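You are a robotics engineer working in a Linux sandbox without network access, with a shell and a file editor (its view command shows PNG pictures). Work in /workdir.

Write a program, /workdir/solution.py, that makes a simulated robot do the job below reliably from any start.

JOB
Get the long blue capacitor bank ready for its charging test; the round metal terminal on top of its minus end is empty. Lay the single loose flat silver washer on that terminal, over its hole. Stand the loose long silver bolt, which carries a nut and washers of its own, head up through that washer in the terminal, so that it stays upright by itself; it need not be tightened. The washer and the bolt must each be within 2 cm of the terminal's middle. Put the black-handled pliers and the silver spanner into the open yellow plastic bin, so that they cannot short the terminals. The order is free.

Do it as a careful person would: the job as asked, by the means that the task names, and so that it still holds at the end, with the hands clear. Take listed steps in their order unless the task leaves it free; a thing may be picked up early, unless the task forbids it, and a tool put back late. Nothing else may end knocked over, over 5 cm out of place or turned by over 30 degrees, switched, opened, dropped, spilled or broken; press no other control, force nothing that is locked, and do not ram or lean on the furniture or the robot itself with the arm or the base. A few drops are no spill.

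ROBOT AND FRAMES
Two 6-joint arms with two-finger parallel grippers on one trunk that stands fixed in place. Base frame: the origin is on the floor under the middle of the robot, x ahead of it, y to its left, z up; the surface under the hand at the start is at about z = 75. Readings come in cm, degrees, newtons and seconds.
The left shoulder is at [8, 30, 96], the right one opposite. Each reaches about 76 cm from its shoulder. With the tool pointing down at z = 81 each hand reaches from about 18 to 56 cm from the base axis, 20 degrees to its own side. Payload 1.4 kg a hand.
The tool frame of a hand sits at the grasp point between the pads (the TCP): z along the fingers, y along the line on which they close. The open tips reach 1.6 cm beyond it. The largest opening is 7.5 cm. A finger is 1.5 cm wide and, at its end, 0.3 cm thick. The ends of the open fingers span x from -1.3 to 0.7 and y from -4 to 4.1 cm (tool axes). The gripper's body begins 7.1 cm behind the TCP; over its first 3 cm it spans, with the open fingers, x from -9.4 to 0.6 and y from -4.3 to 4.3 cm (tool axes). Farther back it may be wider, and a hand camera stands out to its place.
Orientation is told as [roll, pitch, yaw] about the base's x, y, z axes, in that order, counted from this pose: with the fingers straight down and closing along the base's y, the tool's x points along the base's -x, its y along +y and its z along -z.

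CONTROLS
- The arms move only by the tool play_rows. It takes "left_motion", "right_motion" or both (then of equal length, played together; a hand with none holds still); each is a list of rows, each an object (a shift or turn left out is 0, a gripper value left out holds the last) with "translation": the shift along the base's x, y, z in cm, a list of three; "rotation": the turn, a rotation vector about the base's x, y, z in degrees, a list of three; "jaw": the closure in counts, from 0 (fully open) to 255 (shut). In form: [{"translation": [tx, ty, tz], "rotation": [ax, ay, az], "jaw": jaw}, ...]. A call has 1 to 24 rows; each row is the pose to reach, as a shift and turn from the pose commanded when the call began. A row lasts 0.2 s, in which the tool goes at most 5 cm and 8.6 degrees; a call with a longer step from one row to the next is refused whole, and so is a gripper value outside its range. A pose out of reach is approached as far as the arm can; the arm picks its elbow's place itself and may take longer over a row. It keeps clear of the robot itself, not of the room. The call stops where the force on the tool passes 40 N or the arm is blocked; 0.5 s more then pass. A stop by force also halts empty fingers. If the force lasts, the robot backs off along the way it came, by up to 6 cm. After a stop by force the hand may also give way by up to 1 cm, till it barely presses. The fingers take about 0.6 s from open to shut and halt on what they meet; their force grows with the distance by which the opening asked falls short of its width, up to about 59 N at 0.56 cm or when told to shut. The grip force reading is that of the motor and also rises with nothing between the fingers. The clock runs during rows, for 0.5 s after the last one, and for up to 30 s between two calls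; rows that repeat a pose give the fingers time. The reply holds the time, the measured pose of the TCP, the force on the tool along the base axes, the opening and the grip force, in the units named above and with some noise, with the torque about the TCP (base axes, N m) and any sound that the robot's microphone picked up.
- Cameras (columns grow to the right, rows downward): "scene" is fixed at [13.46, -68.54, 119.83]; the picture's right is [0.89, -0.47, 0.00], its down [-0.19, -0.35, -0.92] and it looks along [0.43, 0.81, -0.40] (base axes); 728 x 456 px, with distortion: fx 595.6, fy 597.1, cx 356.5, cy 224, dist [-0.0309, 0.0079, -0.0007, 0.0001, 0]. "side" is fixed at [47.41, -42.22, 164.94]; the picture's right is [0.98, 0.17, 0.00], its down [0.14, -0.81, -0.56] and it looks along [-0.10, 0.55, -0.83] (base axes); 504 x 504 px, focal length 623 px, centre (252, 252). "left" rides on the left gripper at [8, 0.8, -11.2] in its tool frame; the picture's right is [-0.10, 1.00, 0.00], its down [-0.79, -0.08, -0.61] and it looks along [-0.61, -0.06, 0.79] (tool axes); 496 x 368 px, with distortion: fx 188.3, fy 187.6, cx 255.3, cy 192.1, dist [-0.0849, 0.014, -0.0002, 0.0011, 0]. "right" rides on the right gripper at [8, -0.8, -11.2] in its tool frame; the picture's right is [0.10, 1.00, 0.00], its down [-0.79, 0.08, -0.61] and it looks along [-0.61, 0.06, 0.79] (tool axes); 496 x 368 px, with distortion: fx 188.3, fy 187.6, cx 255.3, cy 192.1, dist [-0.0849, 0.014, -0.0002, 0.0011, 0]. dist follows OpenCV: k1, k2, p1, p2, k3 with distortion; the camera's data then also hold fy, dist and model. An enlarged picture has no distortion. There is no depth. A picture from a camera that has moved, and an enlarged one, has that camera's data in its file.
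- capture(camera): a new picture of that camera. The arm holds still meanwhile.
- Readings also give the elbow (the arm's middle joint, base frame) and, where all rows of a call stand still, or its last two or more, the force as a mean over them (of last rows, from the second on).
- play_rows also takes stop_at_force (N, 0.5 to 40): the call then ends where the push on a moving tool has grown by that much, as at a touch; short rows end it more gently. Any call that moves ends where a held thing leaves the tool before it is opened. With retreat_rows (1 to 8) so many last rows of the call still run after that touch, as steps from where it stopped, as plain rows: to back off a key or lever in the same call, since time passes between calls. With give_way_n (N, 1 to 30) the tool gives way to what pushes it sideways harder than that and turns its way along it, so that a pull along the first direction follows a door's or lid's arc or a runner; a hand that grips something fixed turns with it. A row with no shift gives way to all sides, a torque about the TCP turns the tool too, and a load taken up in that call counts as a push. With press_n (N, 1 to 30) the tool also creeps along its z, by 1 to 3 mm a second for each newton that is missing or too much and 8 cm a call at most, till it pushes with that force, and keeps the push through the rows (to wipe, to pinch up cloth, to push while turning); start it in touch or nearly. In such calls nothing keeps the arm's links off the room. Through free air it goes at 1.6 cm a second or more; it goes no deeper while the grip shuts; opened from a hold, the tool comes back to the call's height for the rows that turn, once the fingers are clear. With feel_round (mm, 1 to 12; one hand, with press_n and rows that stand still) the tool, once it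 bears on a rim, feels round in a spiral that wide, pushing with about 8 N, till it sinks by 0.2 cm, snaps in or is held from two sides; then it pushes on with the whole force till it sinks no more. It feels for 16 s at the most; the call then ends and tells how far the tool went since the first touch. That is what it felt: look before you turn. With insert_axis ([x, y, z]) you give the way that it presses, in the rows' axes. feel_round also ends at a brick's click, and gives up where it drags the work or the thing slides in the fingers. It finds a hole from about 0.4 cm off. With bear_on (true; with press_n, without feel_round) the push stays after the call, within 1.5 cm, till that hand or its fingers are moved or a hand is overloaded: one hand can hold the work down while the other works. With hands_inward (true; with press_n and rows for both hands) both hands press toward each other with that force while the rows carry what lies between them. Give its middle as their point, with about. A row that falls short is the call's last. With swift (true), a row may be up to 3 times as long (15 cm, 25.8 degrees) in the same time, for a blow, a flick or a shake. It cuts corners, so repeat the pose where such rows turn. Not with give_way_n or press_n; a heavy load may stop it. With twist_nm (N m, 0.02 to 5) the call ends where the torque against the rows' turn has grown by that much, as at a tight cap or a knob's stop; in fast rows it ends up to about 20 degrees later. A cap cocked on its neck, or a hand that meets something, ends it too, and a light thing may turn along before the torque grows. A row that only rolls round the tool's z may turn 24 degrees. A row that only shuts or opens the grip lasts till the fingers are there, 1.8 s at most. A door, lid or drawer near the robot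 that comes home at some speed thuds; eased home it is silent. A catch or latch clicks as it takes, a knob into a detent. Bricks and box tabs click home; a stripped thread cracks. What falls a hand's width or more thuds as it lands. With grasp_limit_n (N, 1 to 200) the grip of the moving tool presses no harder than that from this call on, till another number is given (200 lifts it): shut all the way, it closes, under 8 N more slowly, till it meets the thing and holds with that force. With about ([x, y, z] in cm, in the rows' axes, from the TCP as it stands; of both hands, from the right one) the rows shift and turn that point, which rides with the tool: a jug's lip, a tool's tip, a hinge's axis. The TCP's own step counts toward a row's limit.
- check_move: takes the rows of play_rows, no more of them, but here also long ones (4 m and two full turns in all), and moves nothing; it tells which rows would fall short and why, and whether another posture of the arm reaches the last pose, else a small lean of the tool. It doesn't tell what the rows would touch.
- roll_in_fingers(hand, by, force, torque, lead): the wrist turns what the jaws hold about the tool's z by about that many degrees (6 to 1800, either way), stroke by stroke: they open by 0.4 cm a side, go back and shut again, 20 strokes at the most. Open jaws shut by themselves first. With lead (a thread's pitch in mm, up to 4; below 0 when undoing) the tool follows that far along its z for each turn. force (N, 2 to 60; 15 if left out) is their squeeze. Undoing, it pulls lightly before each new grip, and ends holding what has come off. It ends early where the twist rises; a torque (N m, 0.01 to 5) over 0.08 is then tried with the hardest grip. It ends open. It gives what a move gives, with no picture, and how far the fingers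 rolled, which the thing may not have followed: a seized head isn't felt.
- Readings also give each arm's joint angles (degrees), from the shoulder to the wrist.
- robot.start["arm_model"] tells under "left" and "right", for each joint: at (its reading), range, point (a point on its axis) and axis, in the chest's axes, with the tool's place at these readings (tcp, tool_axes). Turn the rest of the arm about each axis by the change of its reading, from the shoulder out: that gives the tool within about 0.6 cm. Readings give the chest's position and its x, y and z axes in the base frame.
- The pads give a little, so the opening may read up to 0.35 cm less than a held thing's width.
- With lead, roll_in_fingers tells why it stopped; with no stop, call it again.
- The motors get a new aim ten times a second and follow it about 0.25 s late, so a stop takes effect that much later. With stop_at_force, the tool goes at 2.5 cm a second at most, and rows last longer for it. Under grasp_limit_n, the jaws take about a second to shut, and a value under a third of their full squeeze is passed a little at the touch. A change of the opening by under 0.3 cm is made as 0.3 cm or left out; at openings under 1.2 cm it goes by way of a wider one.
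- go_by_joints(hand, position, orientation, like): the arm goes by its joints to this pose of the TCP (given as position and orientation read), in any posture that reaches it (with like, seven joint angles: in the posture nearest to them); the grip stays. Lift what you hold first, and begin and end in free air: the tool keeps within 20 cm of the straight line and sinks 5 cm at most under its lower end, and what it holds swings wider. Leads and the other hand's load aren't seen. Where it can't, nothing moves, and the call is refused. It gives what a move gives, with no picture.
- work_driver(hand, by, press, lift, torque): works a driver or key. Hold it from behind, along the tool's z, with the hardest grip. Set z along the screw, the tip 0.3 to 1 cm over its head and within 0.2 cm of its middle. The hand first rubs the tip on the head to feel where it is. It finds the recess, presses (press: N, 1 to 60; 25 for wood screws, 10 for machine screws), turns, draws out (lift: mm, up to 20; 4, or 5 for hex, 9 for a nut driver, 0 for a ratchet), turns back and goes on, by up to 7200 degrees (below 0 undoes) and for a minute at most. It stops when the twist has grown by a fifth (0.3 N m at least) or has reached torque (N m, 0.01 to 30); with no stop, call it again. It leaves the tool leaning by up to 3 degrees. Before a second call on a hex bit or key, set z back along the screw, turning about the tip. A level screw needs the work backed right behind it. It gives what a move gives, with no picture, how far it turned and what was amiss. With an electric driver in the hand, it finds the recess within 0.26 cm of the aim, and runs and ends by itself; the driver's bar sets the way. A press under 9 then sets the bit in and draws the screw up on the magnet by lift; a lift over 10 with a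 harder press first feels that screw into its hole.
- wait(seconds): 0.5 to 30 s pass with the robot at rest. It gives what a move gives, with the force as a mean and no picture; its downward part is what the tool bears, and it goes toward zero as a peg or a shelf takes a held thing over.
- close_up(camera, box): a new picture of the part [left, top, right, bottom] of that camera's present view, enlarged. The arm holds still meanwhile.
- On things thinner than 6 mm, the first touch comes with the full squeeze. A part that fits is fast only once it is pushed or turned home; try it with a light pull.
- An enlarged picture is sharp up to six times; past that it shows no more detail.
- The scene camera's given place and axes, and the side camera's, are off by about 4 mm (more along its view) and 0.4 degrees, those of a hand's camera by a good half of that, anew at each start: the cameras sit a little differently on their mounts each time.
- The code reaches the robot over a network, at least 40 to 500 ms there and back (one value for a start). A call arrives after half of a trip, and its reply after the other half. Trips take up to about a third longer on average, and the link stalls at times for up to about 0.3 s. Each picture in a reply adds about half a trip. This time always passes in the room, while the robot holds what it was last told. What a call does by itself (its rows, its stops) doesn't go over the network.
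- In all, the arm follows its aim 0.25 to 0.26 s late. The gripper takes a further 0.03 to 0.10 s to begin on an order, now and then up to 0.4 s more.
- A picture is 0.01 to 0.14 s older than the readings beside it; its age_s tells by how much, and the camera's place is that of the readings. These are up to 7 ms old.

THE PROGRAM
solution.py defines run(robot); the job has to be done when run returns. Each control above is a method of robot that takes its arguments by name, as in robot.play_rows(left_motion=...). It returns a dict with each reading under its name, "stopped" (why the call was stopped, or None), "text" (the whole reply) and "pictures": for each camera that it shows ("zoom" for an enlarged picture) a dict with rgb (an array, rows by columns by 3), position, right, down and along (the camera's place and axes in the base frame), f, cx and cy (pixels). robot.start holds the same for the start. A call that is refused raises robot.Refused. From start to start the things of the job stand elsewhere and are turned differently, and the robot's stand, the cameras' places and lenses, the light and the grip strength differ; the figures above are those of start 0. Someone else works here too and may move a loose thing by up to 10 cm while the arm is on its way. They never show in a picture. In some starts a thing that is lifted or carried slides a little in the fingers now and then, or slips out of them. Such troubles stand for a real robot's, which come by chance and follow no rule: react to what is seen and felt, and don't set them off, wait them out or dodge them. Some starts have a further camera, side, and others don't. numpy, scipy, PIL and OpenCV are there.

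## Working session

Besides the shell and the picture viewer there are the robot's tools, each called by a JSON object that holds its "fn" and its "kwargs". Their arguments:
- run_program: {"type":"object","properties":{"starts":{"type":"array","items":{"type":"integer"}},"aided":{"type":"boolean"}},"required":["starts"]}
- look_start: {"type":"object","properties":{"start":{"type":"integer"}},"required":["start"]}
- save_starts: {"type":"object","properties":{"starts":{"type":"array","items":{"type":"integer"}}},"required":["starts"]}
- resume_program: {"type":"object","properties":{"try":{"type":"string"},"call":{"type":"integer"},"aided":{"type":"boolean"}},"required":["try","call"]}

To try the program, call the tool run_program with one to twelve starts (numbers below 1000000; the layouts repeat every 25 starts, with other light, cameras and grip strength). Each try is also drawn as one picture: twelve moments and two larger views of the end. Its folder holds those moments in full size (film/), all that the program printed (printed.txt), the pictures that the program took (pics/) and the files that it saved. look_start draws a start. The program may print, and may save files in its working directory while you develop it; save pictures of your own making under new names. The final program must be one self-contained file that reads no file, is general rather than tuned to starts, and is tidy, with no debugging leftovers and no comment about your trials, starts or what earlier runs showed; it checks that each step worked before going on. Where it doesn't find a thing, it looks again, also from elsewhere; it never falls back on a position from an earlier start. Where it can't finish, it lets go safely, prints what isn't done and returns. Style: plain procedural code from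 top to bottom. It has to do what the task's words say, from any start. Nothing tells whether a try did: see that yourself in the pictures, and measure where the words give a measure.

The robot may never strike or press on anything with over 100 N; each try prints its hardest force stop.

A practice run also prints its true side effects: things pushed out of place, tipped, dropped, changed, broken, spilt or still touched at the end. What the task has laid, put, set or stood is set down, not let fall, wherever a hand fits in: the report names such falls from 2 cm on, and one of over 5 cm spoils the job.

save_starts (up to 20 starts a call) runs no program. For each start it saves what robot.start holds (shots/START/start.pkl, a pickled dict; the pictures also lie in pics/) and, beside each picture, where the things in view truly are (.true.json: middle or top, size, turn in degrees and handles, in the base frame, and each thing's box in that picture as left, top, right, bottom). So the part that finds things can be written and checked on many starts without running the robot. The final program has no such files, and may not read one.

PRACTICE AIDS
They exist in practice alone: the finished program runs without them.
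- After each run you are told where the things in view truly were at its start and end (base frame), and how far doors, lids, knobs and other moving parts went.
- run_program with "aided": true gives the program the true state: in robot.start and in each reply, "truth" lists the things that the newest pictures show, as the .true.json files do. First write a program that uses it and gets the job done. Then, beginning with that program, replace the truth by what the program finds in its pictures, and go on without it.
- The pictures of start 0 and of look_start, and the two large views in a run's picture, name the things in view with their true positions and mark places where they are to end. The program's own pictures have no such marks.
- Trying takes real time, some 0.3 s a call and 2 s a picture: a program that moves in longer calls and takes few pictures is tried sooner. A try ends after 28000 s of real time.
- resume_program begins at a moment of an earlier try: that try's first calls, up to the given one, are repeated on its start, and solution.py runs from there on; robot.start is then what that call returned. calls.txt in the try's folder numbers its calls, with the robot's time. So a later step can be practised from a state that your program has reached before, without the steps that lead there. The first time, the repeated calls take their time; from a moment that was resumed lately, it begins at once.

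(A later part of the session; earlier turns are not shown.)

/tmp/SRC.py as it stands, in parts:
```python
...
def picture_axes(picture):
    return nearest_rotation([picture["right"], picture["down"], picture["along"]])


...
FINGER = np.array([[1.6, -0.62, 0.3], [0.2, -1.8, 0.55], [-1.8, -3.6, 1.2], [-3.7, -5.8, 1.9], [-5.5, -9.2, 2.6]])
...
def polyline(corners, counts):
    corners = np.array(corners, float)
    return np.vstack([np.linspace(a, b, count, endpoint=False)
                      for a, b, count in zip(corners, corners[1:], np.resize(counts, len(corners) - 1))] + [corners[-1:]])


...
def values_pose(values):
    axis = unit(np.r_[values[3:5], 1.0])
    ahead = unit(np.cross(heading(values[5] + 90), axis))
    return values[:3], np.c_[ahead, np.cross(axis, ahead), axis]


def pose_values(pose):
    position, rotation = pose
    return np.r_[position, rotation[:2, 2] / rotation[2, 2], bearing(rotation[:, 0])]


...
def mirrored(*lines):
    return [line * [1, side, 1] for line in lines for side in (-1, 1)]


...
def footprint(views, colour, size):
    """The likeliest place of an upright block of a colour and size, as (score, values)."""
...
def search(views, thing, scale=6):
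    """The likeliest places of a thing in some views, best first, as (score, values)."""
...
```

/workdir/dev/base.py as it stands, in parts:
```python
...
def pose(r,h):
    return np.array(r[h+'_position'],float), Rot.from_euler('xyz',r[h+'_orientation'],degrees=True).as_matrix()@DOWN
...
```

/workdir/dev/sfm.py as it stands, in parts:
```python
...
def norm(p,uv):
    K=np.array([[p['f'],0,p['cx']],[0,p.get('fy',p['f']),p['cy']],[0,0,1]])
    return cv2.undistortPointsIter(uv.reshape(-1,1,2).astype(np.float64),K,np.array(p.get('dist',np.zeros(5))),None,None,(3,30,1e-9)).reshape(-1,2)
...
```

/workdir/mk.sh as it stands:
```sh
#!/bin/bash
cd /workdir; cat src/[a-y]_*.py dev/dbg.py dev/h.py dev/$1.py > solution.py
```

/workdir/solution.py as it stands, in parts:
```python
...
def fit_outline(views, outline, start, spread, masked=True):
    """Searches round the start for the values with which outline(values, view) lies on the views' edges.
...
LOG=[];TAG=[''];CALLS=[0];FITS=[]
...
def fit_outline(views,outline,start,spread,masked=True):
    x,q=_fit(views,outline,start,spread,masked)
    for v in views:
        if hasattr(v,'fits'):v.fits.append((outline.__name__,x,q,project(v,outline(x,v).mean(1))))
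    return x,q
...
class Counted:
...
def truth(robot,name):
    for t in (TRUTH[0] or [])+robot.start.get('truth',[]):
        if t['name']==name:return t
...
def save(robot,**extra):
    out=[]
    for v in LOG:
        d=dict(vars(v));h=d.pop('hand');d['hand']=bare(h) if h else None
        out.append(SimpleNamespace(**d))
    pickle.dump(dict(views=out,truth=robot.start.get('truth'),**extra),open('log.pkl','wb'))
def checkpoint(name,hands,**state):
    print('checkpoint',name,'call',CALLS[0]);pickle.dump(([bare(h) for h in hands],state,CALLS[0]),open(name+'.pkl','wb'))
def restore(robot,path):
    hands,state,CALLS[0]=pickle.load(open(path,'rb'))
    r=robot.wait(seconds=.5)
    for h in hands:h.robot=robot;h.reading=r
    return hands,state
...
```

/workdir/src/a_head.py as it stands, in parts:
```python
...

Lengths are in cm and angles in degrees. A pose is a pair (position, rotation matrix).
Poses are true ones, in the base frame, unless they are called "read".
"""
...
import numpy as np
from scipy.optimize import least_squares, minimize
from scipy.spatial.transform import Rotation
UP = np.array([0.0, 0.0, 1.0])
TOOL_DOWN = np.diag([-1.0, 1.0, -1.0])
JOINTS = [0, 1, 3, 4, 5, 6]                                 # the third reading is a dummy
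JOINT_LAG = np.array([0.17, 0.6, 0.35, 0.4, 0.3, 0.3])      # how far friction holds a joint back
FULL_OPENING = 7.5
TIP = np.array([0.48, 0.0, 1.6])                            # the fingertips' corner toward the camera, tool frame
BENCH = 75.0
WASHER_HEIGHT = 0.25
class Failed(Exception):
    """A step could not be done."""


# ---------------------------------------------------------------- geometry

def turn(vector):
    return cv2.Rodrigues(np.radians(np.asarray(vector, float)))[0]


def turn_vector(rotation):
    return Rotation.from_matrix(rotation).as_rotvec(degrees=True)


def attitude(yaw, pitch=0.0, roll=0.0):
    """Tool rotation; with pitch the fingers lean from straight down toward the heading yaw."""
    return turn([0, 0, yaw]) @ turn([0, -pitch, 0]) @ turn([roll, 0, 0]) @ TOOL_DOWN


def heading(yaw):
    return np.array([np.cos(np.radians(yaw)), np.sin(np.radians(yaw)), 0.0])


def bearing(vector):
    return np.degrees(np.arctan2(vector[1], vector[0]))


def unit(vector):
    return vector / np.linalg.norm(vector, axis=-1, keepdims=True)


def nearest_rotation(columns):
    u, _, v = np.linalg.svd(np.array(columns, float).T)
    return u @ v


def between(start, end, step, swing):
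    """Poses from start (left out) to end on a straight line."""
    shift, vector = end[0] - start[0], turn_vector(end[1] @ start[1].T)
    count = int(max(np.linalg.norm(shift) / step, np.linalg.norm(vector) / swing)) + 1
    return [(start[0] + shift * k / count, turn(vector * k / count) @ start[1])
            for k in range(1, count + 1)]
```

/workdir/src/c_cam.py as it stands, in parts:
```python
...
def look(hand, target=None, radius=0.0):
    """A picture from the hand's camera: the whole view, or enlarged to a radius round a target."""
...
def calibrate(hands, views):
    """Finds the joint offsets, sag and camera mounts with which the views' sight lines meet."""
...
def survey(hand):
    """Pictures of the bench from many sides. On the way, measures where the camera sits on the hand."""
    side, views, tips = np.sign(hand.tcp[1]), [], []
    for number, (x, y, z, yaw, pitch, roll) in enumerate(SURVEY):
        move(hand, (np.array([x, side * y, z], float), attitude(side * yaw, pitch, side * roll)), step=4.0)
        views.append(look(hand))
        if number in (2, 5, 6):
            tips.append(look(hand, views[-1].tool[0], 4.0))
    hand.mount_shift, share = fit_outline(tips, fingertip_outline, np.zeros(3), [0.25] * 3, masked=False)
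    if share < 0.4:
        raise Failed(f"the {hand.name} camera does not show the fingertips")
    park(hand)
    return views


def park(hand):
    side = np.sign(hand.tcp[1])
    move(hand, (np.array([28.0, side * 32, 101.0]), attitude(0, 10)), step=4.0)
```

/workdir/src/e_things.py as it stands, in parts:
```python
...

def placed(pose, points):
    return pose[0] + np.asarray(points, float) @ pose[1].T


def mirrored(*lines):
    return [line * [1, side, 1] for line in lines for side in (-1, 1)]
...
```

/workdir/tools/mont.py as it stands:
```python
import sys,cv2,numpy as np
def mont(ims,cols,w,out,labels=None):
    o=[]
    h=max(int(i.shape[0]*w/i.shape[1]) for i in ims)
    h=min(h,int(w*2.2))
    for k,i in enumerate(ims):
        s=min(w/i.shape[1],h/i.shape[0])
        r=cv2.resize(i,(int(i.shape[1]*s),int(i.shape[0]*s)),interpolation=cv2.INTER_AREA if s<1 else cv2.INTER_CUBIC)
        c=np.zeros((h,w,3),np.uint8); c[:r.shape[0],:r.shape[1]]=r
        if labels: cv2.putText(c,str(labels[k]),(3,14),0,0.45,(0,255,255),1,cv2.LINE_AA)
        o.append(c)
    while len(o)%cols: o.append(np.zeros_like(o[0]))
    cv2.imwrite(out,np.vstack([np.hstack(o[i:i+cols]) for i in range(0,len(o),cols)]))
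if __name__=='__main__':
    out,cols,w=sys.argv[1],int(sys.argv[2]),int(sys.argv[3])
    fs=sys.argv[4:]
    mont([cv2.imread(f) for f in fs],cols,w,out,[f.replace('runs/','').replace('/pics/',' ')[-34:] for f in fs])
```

```bash
cd /workdir; python3 - <<'EOF'
import re
a=open('src/a_head.py').read()
a=a.replace('''Lengths are in cm and angles in degrees. A pose is a pair (position, rotation matrix).
Poses are true ones, in the base frame, unless they are called "read".''','''Lengths are in cm and angles in degrees. A pose is a pair (position, rotation matrix), or a
pair of arrays of them. Poses are true ones, in the base frame, unless they are called "read".''')
a=a.replace("from scipy.optimize import least_squares, minimize","from scipy.optimize import least_squares")
a=a.replace('''    return turn([0, 0, yaw]) @ turn([0, -pitch, 0]) @ turn([roll, 0, 0]) @ TOOL_DOWN
''','''    return swung(yaw, pitch, roll) @ TOOL_DOWN
''')
a=a.replace('''def attitude(''','''def stacked(*parts):
    return np.stack(np.broadcast_arrays(*parts), axis=-1).astype(float)


def swung(yaw, pitch=0.0, roll=0.0):
    return Rotation.from_euler("ZYX", stacked(yaw, -pitch, roll), degrees=True).as_matrix()


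def attitude(''')
a=a.replace('''def between(''','''def compose(outer, inner):
    return outer[0] + (outer[1] @ inner[0][..., None])[..., 0], outer[1] @ inner[1]


def invert(pose):
    back = pose[1].swapaxes(-1, -2)
    return -(back @ pose[0][..., None])[..., 0], back


def placed(pose, points):
    return pose[0][..., None, :] + np.asarray(points, float) @ pose[1].swapaxes(-1, -2)


def by_tip(point, rotation):
    """The tool pose that has the fingertips at a point."""
    return point - rotation @ TIP, rotation


def between(''')
open('src/a_head.py','w').write(a)
EOF
cat > src/b_arm.py <<'EOF'
# ---------------------------------------------------------------- arms

def make_hand(robot, name):
    start = robot.start
    model = start["arm_model"][name]
    chest, axes = np.array(start["chest position"]), nearest_rotation(start["chest axes"])
    hand = SimpleNamespace(
        robot=robot, name=name, side=1 if name == "left" else -1, reading=start,
        home=np.array(model["at"])[JOINTS], limits=np.array(model["range"])[JOINTS],
        pivots=np.array(model["point"])[JOINTS] @ axes.T + chest,
        axes=unit(np.array(model["axis"])[JOINTS] @ axes.T),
        tcp=axes @ model["tcp"] + chest, tool=axes @ nearest_rotation(model["tool_axes"]),
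        zeros=np.zeros(6), offsets=np.zeros(6), sag=np.zeros(6), base_shift=np.zeros(3),
        mount_shift=np.zeros(3), mount_turn=np.eye(3), load=None)
    wrist = hand.pivots[5] + hand.axes[5] * ((hand.pivots[4] - hand.pivots[5]) @ hand.axes[5])
    hand.wrist = hand.tool.T @ (wrist - hand.tcp)
    hand.links = np.linalg.norm(np.diff([*hand.pivots[1:4], wrist], axis=0), axis=1)
    hand.zeros = hand.home - inverse(hand, (hand.tcp, hand.tool))
    hand.limits[2, 0] = hand.zeros[2] + 12                  # short of a straight elbow
    hand.aim = position, rotation = read_pose(hand)
    picture = start["pictures"][name]
    hand.lens = {key: picture[key] for key in ("f", "fy", "cx", "cy", "dist")}
    hand.frame = picture["rgb"].shape[1::-1]
    hand.camera = (rotation.T @ (picture["position"] - position), rotation.T @ picture_axes(picture))
    return hand


def read_pose(hand):
    angles = hand.reading[hand.name + "_orientation"]
    return (np.array(hand.reading[hand.name + "_position"], float),
            Rotation.from_euler("xyz", angles, degrees=True).as_matrix() @ TOOL_DOWN)


def read_joints(hand):
    return np.array(hand.reading[hand.name + "_joint angles"])[JOINTS]


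def opening(hand):
    return hand.reading[hand.name + "_width"]


def forward(hand, joints):
    """Tool pose, and each joint's pivot and axis, at these joint angles."""
    rotation, shift, pivots, axes = np.eye(3), np.zeros(3), [], []
    for pivot, axis, angle in zip(hand.pivots, hand.axes, joints - hand.home):
        pivots.append(rotation @ pivot + shift)
        axes.append(rotation @ axis)
        rotation = rotation @ turn(axis * angle)
        shift = pivots[-1] - rotation @ pivot
    return rotation @ hand.tcp + shift, rotation @ hand.tool, np.array(pivots), np.array(axes)


def inverse(hand, pose):
    """Joint angles for a pose, whatever their limits."""
    position, rotation = pose
    upper, fore, short = hand.links
    x, y, z = np.moveaxis(position + rotation @ hand.wrist - hand.pivots[0], -1, 0)
    swing = np.arctan2(y, x)
    outward, across = ((rotation[..., :2, :] * stacked(np.cos(angle), np.sin(angle))[..., None]).sum(-2)
                       for angle in (swing, swing + np.pi / 2))
    lean = np.arctan2(outward[..., 2], -rotation[..., 2, 2])
    shoulder = hand.pivots[1] - hand.pivots[0]
    out = np.hypot(x, y) - np.hypot(*shoulder[:2]) - short * np.sin(lean)
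    up = z - shoulder[2] + short * np.cos(lean)
    bend = np.arccos(np.clip((out ** 2 + up ** 2 - upper ** 2 - fore ** 2) / (2 * upper * fore), -1, 1))
    lift = np.arctan2(out, up) - np.arctan2(fore * np.sin(bend), upper + fore * np.cos(bend))
    return hand.zeros + np.degrees(stacked(
        -hand.side * swing, lift, bend, -lean - lift - bend,
        hand.side * np.arcsin(across[..., 2]), -hand.side * np.arctan2(across[..., 0], across[..., 1])))


def pose_error(hand, joints):
    """Shift and turn from the read pose of the tool to its true pose at these joint readings."""
    position, rotation, pivots, axes = forward(hand, joints)
    hand_weight = position + rotation @ [-4.4, 0, -14]
    load = np.cross(hand_weight - pivots, axes)[:, 2] / 40
    true_position, true_rotation = forward(hand, joints + hand.offsets + hand.sag * load)[:2]
    return true_position + hand.base_shift - position, true_rotation @ rotation.T


def to_true(hand, pose, joints):
    shift, rotation = pose_error(hand, joints)
    return pose[0] + shift, rotation @ pose[1]


def rough_joints(hand, pose):
    """The joint readings, within a degree, at which the tool truly has a pose."""
    return inverse(hand, (pose[0] - hand.base_shift, pose[1])) - hand.offsets


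def to_read(hand, pose):
    """The read pose at which the tool truly has this pose."""
    joints = rough_joints(hand, pose)
    for _ in range(2):
        shift, rotation = pose_error(hand, joints)
        read = (pose[0] - shift, rotation.T @ pose[1])
        joints = inverse(hand, read)
    return read


def reach_margin(hand, pose):
    """Degrees left to the nearest joint limit at a pose; negative where it is out of reach."""
    joints = rough_joints(hand, pose)
    return np.minimum(joints - hand.limits[:, 0], hand.limits[:, 1] - joints).min(-1)


def raised(hand, pose, rise):
    """The pose higher up, leaned away from the shoulder as far as wrist and elbow need it there."""
    position, rotation = pose[0] + np.multiply.outer(rise, UP), pose[1]
    across = unit(np.cross(position - hand.pivots[0], UP))
    for _ in range(8):
        joints = rough_joints(hand, (position, rotation))
        lack = np.maximum(joints[..., 3] - hand.limits[3, 1], hand.limits[2, 0] - joints[..., 2]) + 4
        lean = across * np.clip(lack / 3, 0, 8)[..., None]
        rotation = Rotation.from_rotvec(lean, degrees=True).as_matrix() @ rotation
    return position, rotation


def tool_pose(hand):
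    return to_true(hand, read_pose(hand), read_joints(hand))


def aimed_pose(hand):
    return to_true(hand, hand.aim, inverse(hand, hand.aim))


def play(hand, poses, jaw=None, **options):
    """Sends read poses as rows."""
    for first in range(0, len(poses), 24):
        rows = [{"translation": (position - hand.aim[0]).tolist(),
                 "rotation": turn_vector(rotation @ hand.aim[1].T).tolist(),
                 **({} if jaw is None else {"jaw": jaw})}
                for position, rotation in poses[first:first + 24]]
        hand.reading = hand.robot.play_rows(**{hand.name + "_motion": rows}, **options)
        if hand.reading["stopped"] or "out of reach" in hand.reading["text"]:
            hand.aim = read_pose(hand)
            raise Failed(f"the {hand.name} arm stopped: {hand.reading['stopped'] or 'out of reach'}")
        hand.aim = poses[first + len(rows) - 1]


def move(hand, *waypoints, step=3.0, **options):
    """Goes on straight lines through true poses."""
    poses = [hand.aim]
    for waypoint in waypoints:
        if reach_margin(hand, waypoint) < -1:
            raise Failed(f"a pose is out of the {hand.name} arm's reach")
        poses += between(poses[-1], to_read(hand, waypoint), step, min(7.0, 3 * step))
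    play(hand, poses[1:] + poses[-1:], **options)


def climb(hand, pose, height):
    """Poses from this one straight up to a height."""
    rise = max(height - pose[0][2], 0)
    return [pose] + [raised(hand, pose, part) for part in np.linspace(0, rise, int(np.ceil(rise / 2.5)) + 1)[1:]]


def travel(hand, goal, height, step=3.0):
    """Goes up to a height, across by the joints, and down to the goal."""
    up, down = climb(hand, aimed_pose(hand), height), climb(hand, goal, height)[::-1]
    across = [forward(hand, joints)[:2] for joints in np.linspace(inverse(hand, up[-1]), inverse(hand, down[0]), 6)]
    across = [raised(hand, pose, max(height - pose[0][2], 0)) for pose in across[1:-1]]
    move(hand, *up[1:], *across, *down, step=step)


def come_to_rest(hand):
    for _ in range(8):
        before = read_pose(hand)[0]
        hand.reading = hand.robot.wait(seconds=0.5)
        if np.linalg.norm(read_pose(hand)[0] - before) < 0.04:
            return


def settle(hand, pose, point=TIP, tolerance=(0.06, 0.12), tries=6):
    """Goes to a pose and nudges the joints past their friction till a point of the tool is in its place.

    The tolerances are sideways and in height. Returns what is left of the way.
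    """
    move(hand, pose, step=1.0)
    read, push, before = hand.aim, JOINT_LAG, None
    goal = inverse(hand, read)
    for attempt in range(tries + 1):
        position, rotation = read_pose(hand)
        left = read[0] + read[1] @ point - position - rotation @ point
        if attempt == tries or (np.hypot(*left[:2]) < tolerance[0] and abs(left[2]) < tolerance[1]):
            return left
        behind = goal - inverse(hand, (position, rotation))
        if attempt:
            stuck = (behind * before > 0) & (np.abs(behind) > 0.08)
            push = np.clip(push * np.where(stuck, 1.2, 0.85), 0.6 * JOINT_LAG, 2 * JOINT_LAG)
        before = behind
        beyond = forward(hand, goal + np.sign(behind) * push * (np.abs(behind) > 0.08))[:2]
        play(hand, between(read, beyond, 1.0, 3.0) + [beyond, read])


def set_jaw(hand, width, force=200):
    """Opens or shuts the fingers to a width, pressing no harder than the force."""
    jaw = int(round(255 * (1 - width / FULL_OPENING)))
    play(hand, [hand.aim] * 4, jaw=jaw, grasp_limit_n=force)
    return opening(hand)


EOF
python3 - <<'EOF'
s=open('/workdir/src/e_things.py').read()
s=s.replace('''def placed(pose, points):
    return pose[0] + np.asarray(points, float) @ pose[1].T


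''','')
open('/workdir/src/e_things.py','w').write(s)
EOF
cat > /tmp/t.py <<'EOF'
exec(open('/workdir/dev/lib.py').read())
rb=SimpleNamespace(start=pickle.load(open('/workdir/shots/3/start.pkl','rb')))
rng=np.random.default_rng(0)
for n in('left','right'):
    h=make_hand(rb,n);print(h.wrist,h.links,h.zeros)
    J=h.home+rng.uniform(-1,1,(200,6))*[50,20,40,30,30,100]
    P=[forward(h,j)[:2] for j in J];P=tuple(map(np.array,zip(*P)))
    print(np.abs(inverse(h,P)-J).max(0))
    e=[np.linalg.norm(forward(h,j)[0]-p) for j,p in zip(inverse(h,P),P[0])];print(max(e))
    for x,y in((48,-12),(53,-17),(58,-12),(56,-19.5),(34,5),(44,10)):
        if n=='left':continue
        out=[]
        for z in(77,83,90,95):
            p,R=raised(h,(np.array([x,y,77.]),attitude(0,0)),z-77);out.append((round(np.degrees(np.arccos(-R[2,2]))),round(float(reach_margin(h,(p,R))),1)))
        print(x,y,out)
EOF
python3 /tmp/t.py
```

```text
[ -4.4    0.   -16.63] [26.4  25.23  7.39] [  0.01   0.01  13.74 166.25  90.     0.01]
[0.01 0.01 0.01 0.01 0.01 0.01]
0.006235030082890056
[ -4.39  -0.   -16.63] [26.4  25.22  7.4 ] [  0.01   0.    13.74 166.24  90.     0.01]
[0.   0.   0.01 0.01 0.01 0.  ]
0.003740940739818863
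48 -12 [(0, 27.8), (0, 17.5), (1, 4.2), (7, 4.0)]
53 -17 [(1, 6.7), (5, 16.3), (11, 15.6), (16, 15.4)]
58 -12 [(16, 9.9), (21, 21.9), (23, 9.8), (27, 4.2)]
56 -19.5 [(7, 10.8), (11, 15.1), (16, 16.3), (21, 17.4)]
34 5 [(0, 33.2), (0, 23.2), (0, 8.6), (4, 4.0)]
44 10 [(16, 18.6), (16, 9.2), (21, 12.3), (27, 15.1)]
```

```bash
cd /workdir; python3 - <<'EOF'
s=open('src/b_arm.py').read()
i=s.index('def raised(');j=s.index('def tool_pose(')
s=s[:i]+'''def raised(hand, pose, rise):
    """The pose higher up, leaned away from the shoulder as far as wrist and elbow need it there."""
    position = pose[0] + rise * UP
    across = unit(np.cross(position - hand.pivots[0], UP))
    lean = np.zeros_like(across[..., :1])
    for step in (16, 16, 8, 4, 2, 1, 0.5, 0):
        rotation = Rotation.from_rotvec(across * (lean + step), degrees=True).as_matrix() @ pose[1]
        joints = rough_joints(hand, (position, rotation))
        short = (joints[..., 3:4] > hand.limits[3, 1] - 5) | (joints[..., 2:3] < hand.limits[2, 0] + 8)
        lean += step * short
    return position, rotation


'''+s[j:]
open('src/b_arm.py','w').write(s)
EOF
python3 /tmp/t.py | tail -6; python3 -c "import scipy;print(scipy.__version__)"
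```

```text
48 -12 [(0, 27.8), (0, 17.5), (2, 4.5), (8, 4.8)]
53 -17 [(1, 7.9), (3, 5.9), (8, 7.9), (14, 6.6)]
58 -12 [(16, 7.3), (18, 5.6), (23, 7.3), (27, 6.3)]
56 -19.5 [(7, 6.8), (9, 7.5), (14, 7.5), (19, 7.4)]
34 5 [(0, 33.2), (0, 23.2), (0, 8.6), (4, 3.9)]
44 10 [(14, 7.9), (16, 6.5), (20, 5.4), (25, 7.4)]
1.16.1
```

```bash
cd /workdir; cat > src/g_plan.py <<'EOF'
# ---------------------------------------------------------------- room to move

def spaced(*corners):
    """Points along a line through some corners, less than a centimetre apart."""
    return polyline(corners, np.int32(np.linalg.norm(np.diff(corners, axis=0), axis=1) / 0.9) + 1)


def rectangle(back, front, half_width, z):
    return spaced(*[(x, y * half_width, z) for x, y in ((back, -1), (front, -1), (front, 1), (back, 1), (back, -1))])


def hand_points(width):
    """Points on the edges of the gripper and its camera, all but the fingertips."""
    z, back, thick = FINGER[1:].T
    finger = spaced(*stacked(back, width / 2 + thick, z), *stacked(TIP[0], width / 2 + thick, z)[::-1])
    upright = spaced((-9.4, 4.3, -6.5), (-9.4, 4.3, -9.3), (-9.4, 3.0, -12.4), (-7.3, 3.0, -15.0))
    camera = [(x, y, z) for x in (7.2, 10.2) for y in (-2.0, 0.0, 2.0) for z in (-11.0, -13.5)]
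    return np.vstack([*mirrored(finger, upright), rectangle(-9.4, 0.6, 4.3, -6.5), rectangle(-9.4, 0.6, 4.3, -9.3)[::2],
                      spaced((-1.4, 0, -12.7), (8.0, 0, -12.7)), camera])


def obstacles(room, without=None):
    """Boxes, as a pose with the low and the high corner, round the tall things on the bench."""
    boxes = [(values_pose(thing.values), *box) for thing in (room.bank, room.bin, room.bolt)
             if thing is not without and thing.values is not None for box in thing.solids]
    return [(invert(pose), np.add(low, high) / 2, np.subtract(high, low) / 2) for pose, low, high in boxes]


def clearance(points, boxes):
    gaps = []
    for back, middle, half in boxes:
        beyond = np.abs(points @ back[1].T + (back[0] - middle)) - half
        gaps.append(np.sqrt((np.maximum(beyond, 0) ** 2).sum(-1).min(-1)))
    return np.min(gaps, axis=0)


def tightness(hand, pose, points, boxes):
    """About 1 where the points pass an obstacle by 1 cm or a joint is 4 degrees from its limit; less is better."""
    gaps = stacked(clearance(placed(pose, points), boxes), reach_margin(hand, pose) / 4)
    wrist = (rough_joints(hand, pose)[..., 4:] - hand.zeros[4:]) / [60, 200]
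    return np.exp((1 - np.maximum(gaps, -2)) / 0.4).sum(-1) + (wrist ** 2).sum(-1)


def choose(cost, ranges):
    """The values with the least cost, by rounds of random trials, and that cost.

    Each range is: lowest, highest, preferred value, and the departure from it that costs 1.
    """
    random = np.random.default_rng(0)
    low, high, preferred, slack = np.array(ranges, float).T
    trials = random.uniform(low, high, (150 * len(low), len(low)))
    for spread in (0.2, 0.12, 0.08, 0.05, 0.03, 0.02, 0.01):
        costs = cost(trials.T) + (((trials - preferred) / slack) ** 2).sum(1)
        best = trials[np.argsort(costs)[:len(low) + 4]]
        trials = np.repeat(best, 25, axis=0)
        trials = np.clip(trials + spread * (high - low) * random.normal(size=trials.shape), low, high)
        trials[::25] = best
    return best[0], cost(best[:1].T)[0]


def vantage(hand, room, spot, swing=0.0):
    """A pose high up from which the hand's camera has a free view of a spot."""
    def pose(values):
        rotation = attitude(bearing(spot - hand.pivots[0]) + values[0], values[1])
        along = rotation[..., 2]
        return spot + along * (max(CRUISE, spot[2] + 9) - spot[2]) / along[..., 2:], rotation

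    def cost(values):
        lens = compose(pose(values), hand.camera)[0]
        sight = np.linspace(spot + 0.5 * UP, lens, 40, axis=1)[:, 3:]
        return tightness(hand, pose(values), hand_points(FULL_OPENING), boxes) + 4 * (clearance(sight, boxes) < 0.6)

    boxes = obstacles(room)
    values, tight = choose(cost, [(-100, 100, swing, 40), (-15, 50, 0, 30)])
    if tight > 9:
        raise Failed(f"the {hand.name} hand cannot look there")
    return pose(values)


def grip_pose(thing, values):
    """The tool's pose in a thing's frame, for a shift along the thing, a yaw, a pitch and a roll."""
    shift, yaw, pitch, roll = values
    yaw = np.round(yaw / thing.symmetry) * thing.symmetry
    behind = thing.behind * swung(yaw)[..., 0]
    return by_tip(stacked(shift, 0, thing.grip_height) - behind, attitude(yaw, pitch, roll))


def rest_pose(thing, values):
    """A thing's pose, set down on its target, for the place of its middle there, a yaw, a pitch and a roll."""
    x, y, yaw, pitch, roll = values
    rotation = swung(yaw, pitch, roll)
    middle = rotation @ thing.middle
    position = stacked(x - middle[..., 0], y - middle[..., 1],
                       thing.target.floor - (rotation[..., 2, :] @ thing.hull.T).min(-1))
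    return compose(values_pose(thing.target.values), (position, rotation))


def rest_tightness(hand, room, thing, grip, values):
    """How tight it is where a thing is set down, and on the way there."""
    pose, boxes = compose(rest_pose(thing, values), grip), obstacles(room, thing)
    points, load = hand_points(thing.width[1]), placed(invert(grip), thing.hull)
    points = np.concatenate([np.broadcast_to(points, load.shape[:-2] + points.shape), load], axis=-2)
    return sum(share * tightness(hand, raised(hand, pose, rise) if rise else pose, points, boxes)
               for rise, share in ((0, 1.0), (4, 0.3), (9, 0.3)))


def plan_grip(hand, room, thing):
    """The grip with which there is room both to take a thing and to set it down."""
    def cost(values):
        grip = grip_pose(thing, values[:4])
        return (tightness(hand, compose(values_pose(thing.values), grip), points, obstacles(room, thing))
                + rest_tightness(hand, room, thing, grip, values[4:]))

    points = np.vstack([hand_points(thing.opening), spaced(hand.camera[0], TIP)[:-3]])
    values, tight = choose(cost, thing.grips + thing.rests)
    if tight > 14:
        raise Failed(f"there is no room to take the {thing.name}")
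    return grip_pose(thing, values[:4])


def plan_rest(hand, room, thing):
    """The pose in which the held thing is best set down."""
    values, tight = choose(lambda values: rest_tightness(hand, room, thing, thing.grip, values), thing.rests)
    if tight > 14:
        raise Failed(f"there is no room to set the {thing.name} down")
    return rest_pose(thing, values)


EOF
cat > src/h_room.py <<'EOF'
# ---------------------------------------------------------------- what is known of the things

def make_thing(name, outline, hull, **known):
    """The hull is a set of points round the thing, in its own frame."""
    low, high = hull.min(0), hull.max(0)
    return SimpleNamespace(name=name, outline=outline, hull=hull, middle=(low + high) / 2, height=-low[2],
                           radius=np.linalg.norm(high - low) / 2 + 1.0, values=None, grip=None, **known)


def block_points(back, front, half_width, low, high):
    return np.vstack([rectangle(back, front, half_width, z) for z in (low, high)])


def make_room():
    """Grips and rests are the ranges that choose() may use; see grip_pose() and rest_pose()."""
    fixed, any_yaw, upright = (0, 0, 0, 1), (-210, 210, 0, 9999), ((0, 0, 0, 1),) * 2
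    room = SimpleNamespace(views=[])
    room.bank = SimpleNamespace(values=None, solids=[((-18.7, -3.1, 0), (18.7, 3.1, 13.4)), ((-18.3, -1.5, 0), (-15.3, 1.5, 19))])
    room.bin = make_thing(
        "bin", bin_outline, block_points(-11.5, 11.5, 7.2, 0, 12.3), clear=0.3, slack=[1, 1, 0.3, 0, 0, 2], floor=0.3,
        solids=[((-11.6, -7.3, 0), (-11.1, 7.3, 12.3)), ((-11.6, -7.3, 11.3), (-10.1, 7.3, 12.3)),
                ((11.1, -7.3, 0), (11.6, 7.3, 6.9)), ((-11.6, 6.8, 0), (11.6, 7.3, 12.3)), ((-11.6, -7.3, 0), (11.6, -6.8, 12.3)),
                ((11.1, 5.9, 0), (11.6, 7.3, 12.3)), ((11.1, -7.3, 0), (11.6, -5.9, 12.3))])
    room.terminal = make_thing(
        "terminal", terminal_outline, block_points(-1.1, 1.1, 1.1, -0.8, 0), clear=0.4, slack=[0.5, 0.5, 0.4, 0, 0, 0],
        headings=[0], floor=0.0)
    room.terminal.height = 14.3
    room.spanner = make_thing(
        "spanner", spanner_outline, block_points(-8.7, 8.7, 1.5, -0.4, 0.4), clear=0.32, slack=[0.5, 0.5, 0.3, 0, 0, 3],
        headings=range(0, 360, 4), target=room.bin, symmetry=180, grip_height=0.05, behind=0.0, press=1.5,
        opening=3.2, width=(0.8, 2.4), force=200,
        grips=[(-4, 4, 0, 3), any_yaw, (0, 38, 8, 30), (-12, 12, 0, 7)],
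        rests=[(-2, 2, 0, 5), (-4.5, 4.5, 3.5, 3), any_yaw, (-9, 9, 0, 5), (-14, 14, 0, 20)])
    room.pliers = make_thing(
        "pliers", pliers_outline, np.vstack([block_points(-11.5, -4, 3.2, -0.6, 0.6), block_points(-4, 5, 1.3, -0.5, 0.5)]),
        clear=0.3, slack=[0.5, 0.5, 0.3, 0, 0, 3],
        headings=range(0, 360, 4), target=room.bin, symmetry=180, grip_height=-0.15, behind=0.0, press=1.0,
        opening=7.0, width=(3.0, 6.0), force=200,
        grips=[(-6.2, -4.2, -4.5, 2), any_yaw, (0, 38, 8, 30), (-8, 8, 0, 4)],
        rests=[(-2, 2, 0, 5), (-2.5, 2.5, -1.5, 3), any_yaw, (-9, 9, 0, 5), (-10, 10, 0, 10)])
    room.washer = make_thing(
        "washer", washer_outline, block_points(-1.2, 1.2, 1.2, -WASHER_HEIGHT, 0), clear=0.36, slack=[0.5, 0.5, 0.4, 0, 0, 0],
        headings=[0], target=room.terminal, symmetry=1, grip_height=0.2, behind=0.25, press=2.2,
        opening=3.3, width=(2.1, 2.6), force=12,
        grips=[fixed, any_yaw, (10, 38, 10, 15), fixed], rests=[*upright, any_yaw, *upright])
    room.bolt = make_thing(
        "bolt", bolt_outline, block_points(-1.35, 1.35, 1.35, 0, 6.8), clear=0.4, slack=[0.5, 0.5, 0.3, 0.015, 0.015, 20],
        headings=[0], target=room.terminal, symmetry=60, grip_height=6.35, behind=0.4, press=0.0,
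        opening=3.0, width=(1.0, 1.5), force=200, solids=[((-1.35, -1.35, 0), (1.35, 1.35, 6.8))],
        grips=[fixed, any_yaw, (10, 35, 10, 15), fixed], rests=[*upright, any_yaw, *upright])
    return room


EOF
sed -i 's/^BENCH = 75.0/BENCH = 75.0\nCRUISE = 99.0                                               # at this height a hand and its load clear everything/' src/a_head.py
sed -i 's/def travel(hand, goal, height, step=3.0):/def travel(hand, goal, height=CRUISE, step=3.0):/' src/b_arm.py
cat > dev/plantest.py <<'EOF'
exec(open('/workdir/dev/lib.py').read())
import json,time
def scene(s):
    T={}
    for f in glob.glob(f'/workdir/shots/{s}/pics/*.true.json'):
        for t in json.load(open(f))['things']: T[t['name']]=t
    rb=SimpleNamespace(start=pickle.load(open(f'/workdir/shots/{s}/start.pkl','rb')))
    room=make_room();c=lambda n:np.array(T[n]['centre']);y=lambda n:T[n]['yaw']
    room.bank.values=np.r_[c('supercapacitor bank')[:2],75,0,0,y('supercapacitor bank')]
    room.bin.values=np.r_[c('parts bin')[:2],75,0,0,y('parts bin')-90]
    room.washer.values=np.r_[c('washer')[:2],75.25,0,0,0]
    room.terminal.values=np.r_[c('washer')[:2]+[-7.2,8.25],89.3,0,0,0]
    room.bolt.values=np.r_[c('minus terminal bolt')[:2],75,0,0,s*7]
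    room.spanner.values=np.r_[c('spanner')[:2],75.4,0,0,y('spanner')]
    room.pliers.values=np.r_[(c('pliers')+3.65*heading(y('pliers'))+heading(y('pliers')+90))[:2],75.6,0,0,y('pliers')]
    return room,make_hand(rb,'left'),make_hand(rb,'right')
_choose=choose;LAST=[0]
def choose(cost,ranges):
    LAST[0]=_choose(cost,ranges);return LAST[0]
if __name__=='__main__':
  for name in sys.argv[1].split(','):
    for s in eval(sys.argv[2]):
        room,L,R=scene(s);th=getattr(room,name);h=R if name in('pliers','spanner') else L
        t=time.time()
        try:th.grip=plan_grip(h,room,th)
        except Failed as e:print(s,e,LAST[0]);continue
        v=LAST[0];t=time.time()-t
        p=compose(values_pose(th.values),th.grip);bx=obstacles(room,th)
        rest=plan_rest(h,room,th);q=compose(rest,th.grip)
        print(name,s,np.round(v[0],1),'%.1f | pick clear %.1f reach %.0f | rest clear %.1f load %.1f reach %.0f'%(v[1],clearance(placed(p,hand_points(th.opening)),bx),reach_margin(h,p),clearance(placed(q,hand_points(th.width[1])),bx),clearance(placed(rest,th.hull),bx),reach_margin(h,q)),np.round(LAST[0][0],1),'%.1fs'%t)
EOF
python3 dev/plantest.py pliers,spanner "[0,1,3,6,7,8,17,20,23]"
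```

```text
pliers 0 [ -5.7 -20.5  17.1  -2.4  -0.1  -0.3  -0.3  -1.1   0.4] 1.9 | pick clear 1.5 reach 48 | rest clear 1.1 load 2.2 reach 35 [-0.5 -1.2 -1.3 -1.4 -5.5] 1.3s
pliers 1 [  -5.1   -0.4   27.5    1.7    1.6   -1.2 -177.3   -1.2    6. ] 1.1 | pick clear 2.8 reach 67 | rest clear 1.2 load 2.7 reach 59 [ -0.1  -0.4 180.8   2.4   1.3] 1.3s
pliers 3 [  -5.1    2.4   24.1    0.2    1.6   -0.8 -179.    -1.9    5.9] 1.2 | pick clear 2.1 reach 38 | rest clear 1.2 load 2.7 reach 45 [  0.1  -0.2 180.7   0.5   1.5] 1.2s
pliers 6 [ -5.7 -20.5  17.1  -2.4  -0.1  -0.3  -0.3  -1.1   0.4] 1.9 | pick clear 1.5 reach 64 | rest clear 1.1 load 2.2 reach 52 [-0.7 -0.8 -0.4 -2.1 -2.8] 1.3s
pliers 7 [ -5.5 -19.6  19.1   0.9   0.2  -1.2 182.9   1.5   7.3] 1.1 | pick clear 1.6 reach 61 | rest clear 1.2 load 2.5 reach 53 [ -0.3  -0.1 180.4   1.2  -0.1] 1.2s
pliers 8 [-5.1 20.2 15.1 -1.3 -0.7 -1.6 -2.4  5.  -9.5] 1.5 | pick clear 4.1 reach 56 | rest clear 1.0 load 1.6 reach 49 [-1.3  0.   0.2  0.3  2.2] 1.3s
pliers 17 [ -5.7 -20.5  17.1  -2.4  -0.1  -0.3  -0.3  -1.1   0.4] 2.0 | pick clear 1.5 reach 58 | rest clear 1.1 load 2.2 reach 38 [-0.7 -0.8 -0.4 -2.1 -2.8] 1.3s
pliers 20 [  -5.1    2.4   24.1    0.2    1.6   -0.8 -179.    -1.9    5.9] 1.2 | pick clear 2.1 reach 38 | rest clear 1.2 load 2.7 reach 45 [  0.1  -0.2 180.7   0.5   1.5] 1.2s
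pliers 23 [  -5.1  -23.9   23.2    1.6    1.5   -1.  -176.8   -2.     6. ] 1.1 | pick clear 2.0 reach 52 | rest clear 1.2 load 2.3 reach 54 [   0.4   -0.9 -178.8   -0.3    4.8] 1.3s
spanner 0 [   1.9  159.9   14.2   -0.4   -0.9    1.2 -181.1   -1.6   -4.8] 1.4 | pick clear 2.0 reach 61 | rest clear 1.1 load 1.5 reach 42 [ -0.8   1.9 178.8  -2.2  -5.6] 1.2s
spanner 1 [  -1.4  -21.4    4.6   -2.6    0.6    1.5 -180.    -2.6    0.4] 0.6 | pick clear 3.1 reach 37 | rest clear 2.1 load 2.2 reach 36 [   0.2    2.1 -180.8   -0.4   -8.9] 1.1s
spanner 3 [  -0.6   73.6   14.7    1.5    0.2    1.5 -176.4    1.8   -8.6] 0.5 | pick clear 3.0 reach 59 | rest clear 1.7 load 1.7 reach 12 [  0.7   1.9 180.9   1.   -9.1] 1.2s
spanner 6 [  -2.  -196.2    6.7   -0.3    0.3    1.3 -183.6    1.6   -4.7] 0.7 | pick clear 5.9 reach 25 | rest clear 1.3 load 2.0 reach 28 [   0.4    2.3 -181.9    0.5  -10.1] 1.3s
spanner 7 [ -0.8 -87.4  10.1  -0.    1.    1.  186.    2.7  -2.3] 0.9 | pick clear 2.2 reach 15 | rest clear 1.6 load 1.6 reach 28 [  0.7   1.7 181.1   0.1  -6.3] 1.2s
spanner 8 [-1.6 61.5  0.1 -1.4 -0.5  1.1 -0.1  3.8  1.8] 1.0 | pick clear 2.9 reach 56 | rest clear 1.2 load 1.7 reach 8 [-0.6  1.9 -3.4  1.4  7.4] 1.3s
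spanner 17 [   2.1  134.    14.3    0.2   -0.9    1.6 -182.2   -0.4   -3.1] 1.4 | pick clear 5.8 reach 31 | rest clear 1.1 load 1.4 reach 41 [ -1.    2.  180.   -0.3  -4.8] 1.2s
spanner 20 [  -0.9 -206.2   24.9   -7.4    0.4    1.     5.6    1.9   -2.5] 1.1 | pick clear 1.2 reach 58 | rest clear 1.8 load 2.0 reach 30 [ 0.4  2.   1.7 -0.6  2.7] 1.2s
spanner 23 [  -2.4   42.8    9.9   -0.4    1.     1.  -182.7    0.2   -2.7] 0.7 | pick clear 5.2 reach 49 | rest clear 1.8 load 2.0 reach 20 [  0.4   2.  177.9  -0.1  -8.2] 1.1s
```

```bash
cd /workdir; sed -i 's/if tight > 14:/if tight > 7:/' src/g_plan.py
sed -i 's/(-9, 9, 0, 5), (-10, 10, 0, 10)\]/(-9, 9, 0, 5), (-8, 8, 0, 5)]/' src/h_room.py
python3 dev/plantest.py washer,bolt "[0,1,2,3,5,6]"; python3 dev/plantest.py pliers,spanner "range(25)" | awk '{print $0}' | cut -c1-125 | sed 's/  */ /g' | awk -F'|' '{split($1,a,"]"); if (a[2]+0>1.5 || NF<3) print}'
```

```text
washer 0 [  0.   -6.8  11.9   0.    0.    0.  -12.4   0.    0. ] 1.3 | pick clear 2.8 reach 27 | rest clear 2.7 load 0.9 reach 30 [ 0.   0.  -9.5  0.   0. ] 0.9s
washer 1 [  0.   -7.   10.4   0.    0.    0.  -19.1   0.    0. ] 1.3 | pick clear 2.9 reach 36 | rest clear 2.7 load 0.9 reach 31 [  0.    0.  -18.7   0.    0. ] 0.9s
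washer 2 [  0.  -10.1  18.2   0.    0.    0.  -12.1   0.    0. ] 1.4 | pick clear 2.1 reach 9 | rest clear 2.7 load 0.9 reach 35 [  0.    0.  -18.6   0.    0. ] 0.9s
washer 3 [  0.  -10.4  17.7   0.    0.    0.   -3.6   0.    0. ] 1.4 | pick clear 2.2 reach 10 | rest clear 2.7 load 0.9 reach 33 [ 0.   0.  -4.7  0.   0. ] 0.9s
washer 5 [  0.   -5.7  10.    0.    0.    0.  -14.1   0.    0. ] 1.3 | pick clear 3.1 reach 44 | rest clear 2.7 load 0.9 reach 32 [  0.    0.  -12.7   0.    0. ] 0.9s
washer 6 [  0.   -6.8  11.7   0.    0.    0.  -25.8   0.    0. ] 1.3 | pick clear 2.8 reach 22 | rest clear 2.7 load 0.9 reach 30 [  0.    0.  -24.9   0.    0. ] 0.9s
bolt 0 [  0.  -36.5  13.7   0.    0.    0.   41.7   0.    0. ] 1.6 | pick clear 2.2 reach 46 | rest clear 8.6 load 0.9 reach 20 [ 0.   0.  43.5  0.   0. ] 0.8s
bolt 1 [  0.    0.7  14.2   0.    0.    0.  -24.8   0.    0. ] 1.6 | pick clear 1.9 reach 37 | rest clear 8.6 load 0.9 reach 24 [  0.    0.  -25.7   0.    0. ] 0.9s
bolt 2 [  0.  -55.   17.2   0.    0.    0.   29.1   0.    0. ] 1.6 | pick clear 2.0 reach 49 | rest clear 8.6 load 0.9 reach 20 [ 0.   0.  29.9  0.   0. ] 0.8s
bolt 3 [  0.  -19.9  18.3   0.    0.    0.  -18.7   0.    0. ] 1.6 | pick clear 2.2 reach 53 | rest clear 8.6 load 0.9 reach 20 [  0.    0.  -18.5   0.    0. ] 0.9s
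bolt 5 [  0.  -93.5  10.    0.    0.    0.   96.6   0.    0. ] 1.6 | pick clear 3.4 reach 38 | rest clear 8.6 load 0.9 reach 19 [  0.    0.  106.2   0.    0. ] 0.9s
bolt 6 [   0.  -112.3   12.3    0.     0.     0.    89.5    0.     0. ] 1.5 | pick clear 3.5 reach 45 | rest clear 8.6 load 0.9 reach 18 [ 0.   0.  88.1  0.   0. ] 0.8s
pliers 0 [-5.5 76.1 19.9 -2.6 -1. -0.8 -0.1 1.4 -2. ] 2.5 | pick clear 1.9 reach 52 | rest clear 1.0 load 2.4 reach 39 [-0.
pliers 6 [-5.3 0.6 25.2 -2.6 -0.5 -1. -2.8 -4.4 -3.3] 1.7 | pick clear 2.7 reach 56 | rest clear 1.1 load 2.2 reach 61 [-0.
pliers 8 [-4.8 28.5 16.6 0.2 -1.7 -0.1 -0.9 -1.3 -0.5] 2.3 | pick clear 3.9 reach 56 | rest clear 0.9 load 1.7 reach 47 [-1.
pliers 17 [-5.3 0.6 25.2 -2.6 -0.5 -1. -2.8 -4.4 -3.3] 1.8 | pick clear 2.7 reach 70 | rest clear 1.1 load 2.2 reach 47 [-0
```

```bash
cd /workdir; python3 - <<'EOF'
s=open('src/c_cam.py').read()
s=s.replace('''    side, views, tips = np.sign(hand.tcp[1]), [], []''','''    side, views, tips = hand.side, [], []''')
s=s.replace('''    side = np.sign(hand.tcp[1])
    move(hand, (np.array([28.0, side * 32, 101.0]), attitude(0, 10)), step=4.0)''','''    travel(hand, (np.array([28.0, hand.side * 32, 101.0]), attitude(0, 10)), step=4.0)''')
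open('src/c_cam.py','w').write(s)
EOF
cat > src/i_see.py <<'EOF'
# ---------------------------------------------------------------- finding things

def middle_of(thing, values):
    return placed(values_pose(values), [thing.middle])[0]


def measure(hand, thing, values, slack):
    """Takes a close picture and fits a thing there. Gives its values, or None if it is not there."""
    view = look(hand, middle_of(thing, values), thing.radius + 2 * slack[0])
    values, share = fit_outline([view], thing.outline, values, slack)
    return values if share > thing.clear else None


def map_room(room, views):
    """Places the bank and the bin, by their colours."""
    room.views = views
    score, values = footprint(views, blue, (37.4, 6.2, 13.6))
    if score > 0.15:
        room.bank.values = values + [0, 0, 0, 0, 0, 180 * (values[5] < 180 and heading(values[5])[1] > 0)]
    score, values = footprint(views, yellow, (23.0, 14.5, 12.3))
    if score > 0.3:
        nearest = sorted(views, key=lambda view: np.linalg.norm(view.position - values[:3]))[:8]
        fits = [fit_outline(nearest, bin_outline, values + [0, 0, 0, 0, 0, flip], room.bin.slack) for flip in (0, 180)]
        room.bin.values = max(fits, key=lambda fit: fit[1])[0]


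def guesses(hand, room, thing):
    """Places where a thing may be, the likeliest first. When they run out, the hand looks round for more."""
    if thing.values is None:
        places = [values for _, values in search(room.views, thing)[:2]]
    else:
        places = [thing.values]
    yield from places
    hint = places[0] if thing.values is not None or room.terminal.values is None else room.terminal.values
    spots = [np.array([x, y, BENCH]) for x in (34, 52) for y in range(-32, 49, 16) if y * hand.side > -20]
    for spot in [np.r_[hint[:2], BENCH]] + sorted(spots, key=lambda spot: np.linalg.norm(spot[:2] - hint[:2])):
        views = []
        for swing in (-30, 30):
            try:
                travel(hand, vantage(hand, room, spot + thing.height * UP, swing))
            except NoWay:
                continue
            views.append(look(hand, spot + thing.height * UP, 13 + thing.radius))
        if views:
            yield from (values for _, values in search(views, thing)[:2])


def find(hand, room, thing):
    """Makes sure where a thing is, with a close picture from above."""
    for guess in guesses(hand, room, thing):
        try:
            travel(hand, vantage(hand, room, middle_of(thing, guess)))
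        except NoWay:
            continue
        values = measure(hand, thing, guess, thing.slack)
        if values is not None:
            thing.values = values
            return
    raise Failed(f"the {thing.name} is not to be seen")


# ---------------------------------------------------------------- taking and setting down

def follow(hand, thing, slack):
    values = measure(hand, thing, thing.values, slack)
    if values is None:
        raise Failed(f"the {thing.name} is no longer where it was")
    thing.values = values


def check_grip(hand, thing):
    """Sees that a thing is in the fingers, and how it sits there."""
    if not thing.width[0] < opening(hand) < thing.width[1]:
        raise Failed(f"the {thing.name} is not in the fingers")
    come_to_rest(hand)
    tool = tool_pose(hand)
    thing.values = pose_values(compose(tool, invert(thing.grip)))
    values = measure(hand, thing, thing.values, [0.15, 0.15, 0.15, 0.04, 0.04, min(thing.slack[5], 2)])
    if values is not None:
        thing.values, thing.grip = values, compose(invert(values_pose(values)), tool)


def take(hand, room, thing):
    find(hand, room, thing)
    thing.grip = plan_grip(hand, room, thing)
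    set_jaw(hand, thing.opening)
    travel(hand, raised(hand, compose(values_pose(thing.values), thing.grip), 5))
    slack = np.minimum(thing.slack, [1, 1, 1, 1, 1, 4])
    for rise, tries in ((1.8, 2), (0, 6), (0, 6)):
        follow(hand, thing, slack)
        pose = compose(values_pose(thing.values), thing.grip)
        settle(hand, (pose[0] + rise * UP, pose[1]), tries=tries, tolerance=thing.tolerance)
        slack = np.minimum(slack, [0.15, 0.15, 0.15, 1, 1, 2])
    move(hand, (pose[0] - thing.press * UP, pose[1]), step=0.3)
    hand.load = thing
    if thing.force > 20:
        set_jaw(hand, thing.width[1], 5)
    set_jaw(hand, 0, 5)
    set_jaw(hand, 0, thing.force)
    thing.grip = compose(invert(values_pose(thing.values)), tool_pose(hand))
    check_grip(hand, thing)
    move(hand, *climb(hand, tool_pose(hand), tool_pose(hand)[0][2] + 3)[1:], step=0.7)
    check_grip(hand, thing)


def let_go(hand):
    """Opens the fingers a little and takes the hand straight up."""
    set_jaw(hand, min(opening(hand) + 1.3, FULL_OPENING))
    hand.load = None
    path = climb(hand, tool_pose(hand), CRUISE)
    move(hand, *path[1:3], step=1.0)
    move(hand, *path[3:])


def stow(hand, room, tool):
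    """Puts a tool into the bin."""
    take(hand, room, tool)
    rest = plan_rest(hand, room, tool)
    travel(hand, raised(hand, compose(rest, tool.grip), 15), step=2.5)
    check_grip(hand, tool)
    follow(hand, room.bin, [0.4, 0.4, 0.2, 0, 0, 1.5])
    rest = plan_rest(hand, room, tool)
    pose = compose(rest, tool.grip)
    path = climb(hand, pose, pose[0][2] + 14)[::-1]
    settle(hand, path[0], tolerance=(0.25, 0.5), tries=2)
    move(hand, *path[1:], (pose[0] - 0.8 * UP, pose[1]), step=1.0)
    check_grip(hand, tool)
    let_go(hand)


EOF
python3 - <<'EOF'
s=open('src/a_head.py').read()
s=s.replace('''    """A step could not be done."""
''','''    """A step could not be done."""


class NoWay(Failed):
    """No pose was found for something; nothing has moved."""
''')
open('src/a_head.py','w').write(s)
s=open('src/g_plan.py').read()
s=s.replace('raise Failed(','raise NoWay(')
open('src/g_plan.py','w').write(s)
s=open('src/b_arm.py').read()
s=s.replace('raise Failed(f"a pose is out','raise NoWay(f"a pose is out')
open('src/b_arm.py','w').write(s)
s=open('src/h_room.py').read()
s=s.replace('press=1.5,','press=1.5, tolerance=(0.2, 0.2),').replace('press=1.0,','press=1.0, tolerance=(0.2, 0.2),').replace('press=2.2,','press=2.2, tolerance=(0.06, 0.12),').replace('press=0.0,','press=0.0, tolerance=(0.06, 0.12),')
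open('src/h_room.py','w').write(s)
EOF
cat > dev/h.py <<'EOF'
def run(robot):
    robot=Counted(robot);ROBOT[0]=robot
    try:go(robot)
    finally:save(robot)
ROBOT=[None]
NAMES=dict(washer='washer',bolt='minus terminal bolt',pliers='pliers',spanner='spanner',bin='parts bin',terminal='supercapacitor bank')
_measure=measure
def measure(hand,thing,values,slack):
    TAG[0]=thing.name;n=len(LOG);out=_measure(hand,thing,values,slack);f=LOG[-1].fits[-1]
    t=truth(ROBOT[0],NAMES[thing.name])
    print(' ',CALLS[0],thing.name,'ok  ' if out is not None else 'MISS','%.2f'%f[2],f[1],'d',(f[1]-values)[[0,1,2,5]],'w',opening(hand),'tip',placed(tool_pose(hand),[TIP])[0],*((t['centre'],t['yaw'],t['tilt']) if t else()))
    TAG[0]='';return out
_choose=choose
def choose(cost,ranges):
    out=_choose(cost,ranges)
    if len(ranges)>2:print('  plan',np.round(out[0],1),'%.1f'%out[1])
    return out
def prepare(robot):
    hands=[make_hand(robot,n) for n in('left','right')];views=[];TAG[0]='survey'
    for h in hands:move(h,raised(h,tool_pose(h),11))
    park(hands[1])
    for h in hands:views+=survey(h)
    print('matches',calibrate(hands,views))
    room=make_room();map_room(room,views);print('bank',room.bank.values,'bin',room.bin.values)
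    return hands,room
def ck(name,hands,room):
    r=SimpleNamespace(**vars(room));r.views=[SimpleNamespace(**{**vars(v),'hand':v.hand.name}) for v in room.views]
    checkpoint(name,[SimpleNamespace(**{**vars(h),'load':h.load and h.load.name}) for h in hands],views=r.views,things={k:(t.values,getattr(t,'grip',None)) for k,t in vars(room).items() if k!='views'})
def rs(robot,path):
    hands,st=restore(robot,path);room=make_room()
    for k,(v,g) in st['things'].items():getattr(room,k).values=v;getattr(room,k).grip=g
    for h in hands:h.load=h.load and getattr(room,h.load)
    for v in st['views']:v.hand=hands[v.hand=='right']
    room.views=st['views'];return hands,room
EOF
cat > dev/f1.py <<'EOF'
def go(robot):
    hands,room=prepare(robot);L,R=hands;ck('mapped',hands,room)
    for tool in(room.spanner,room.pliers):
        for k in range(3):
            try:stow(R,room,tool);break
            except Failed as e:print('FAILED',e);let_go(R)
    park(R);ck('tools',hands,room)
EOF
./mk.sh f1; python3 -c "import ast;ast.parse(open('solution.py').read())"
```

```text
(no output)
```

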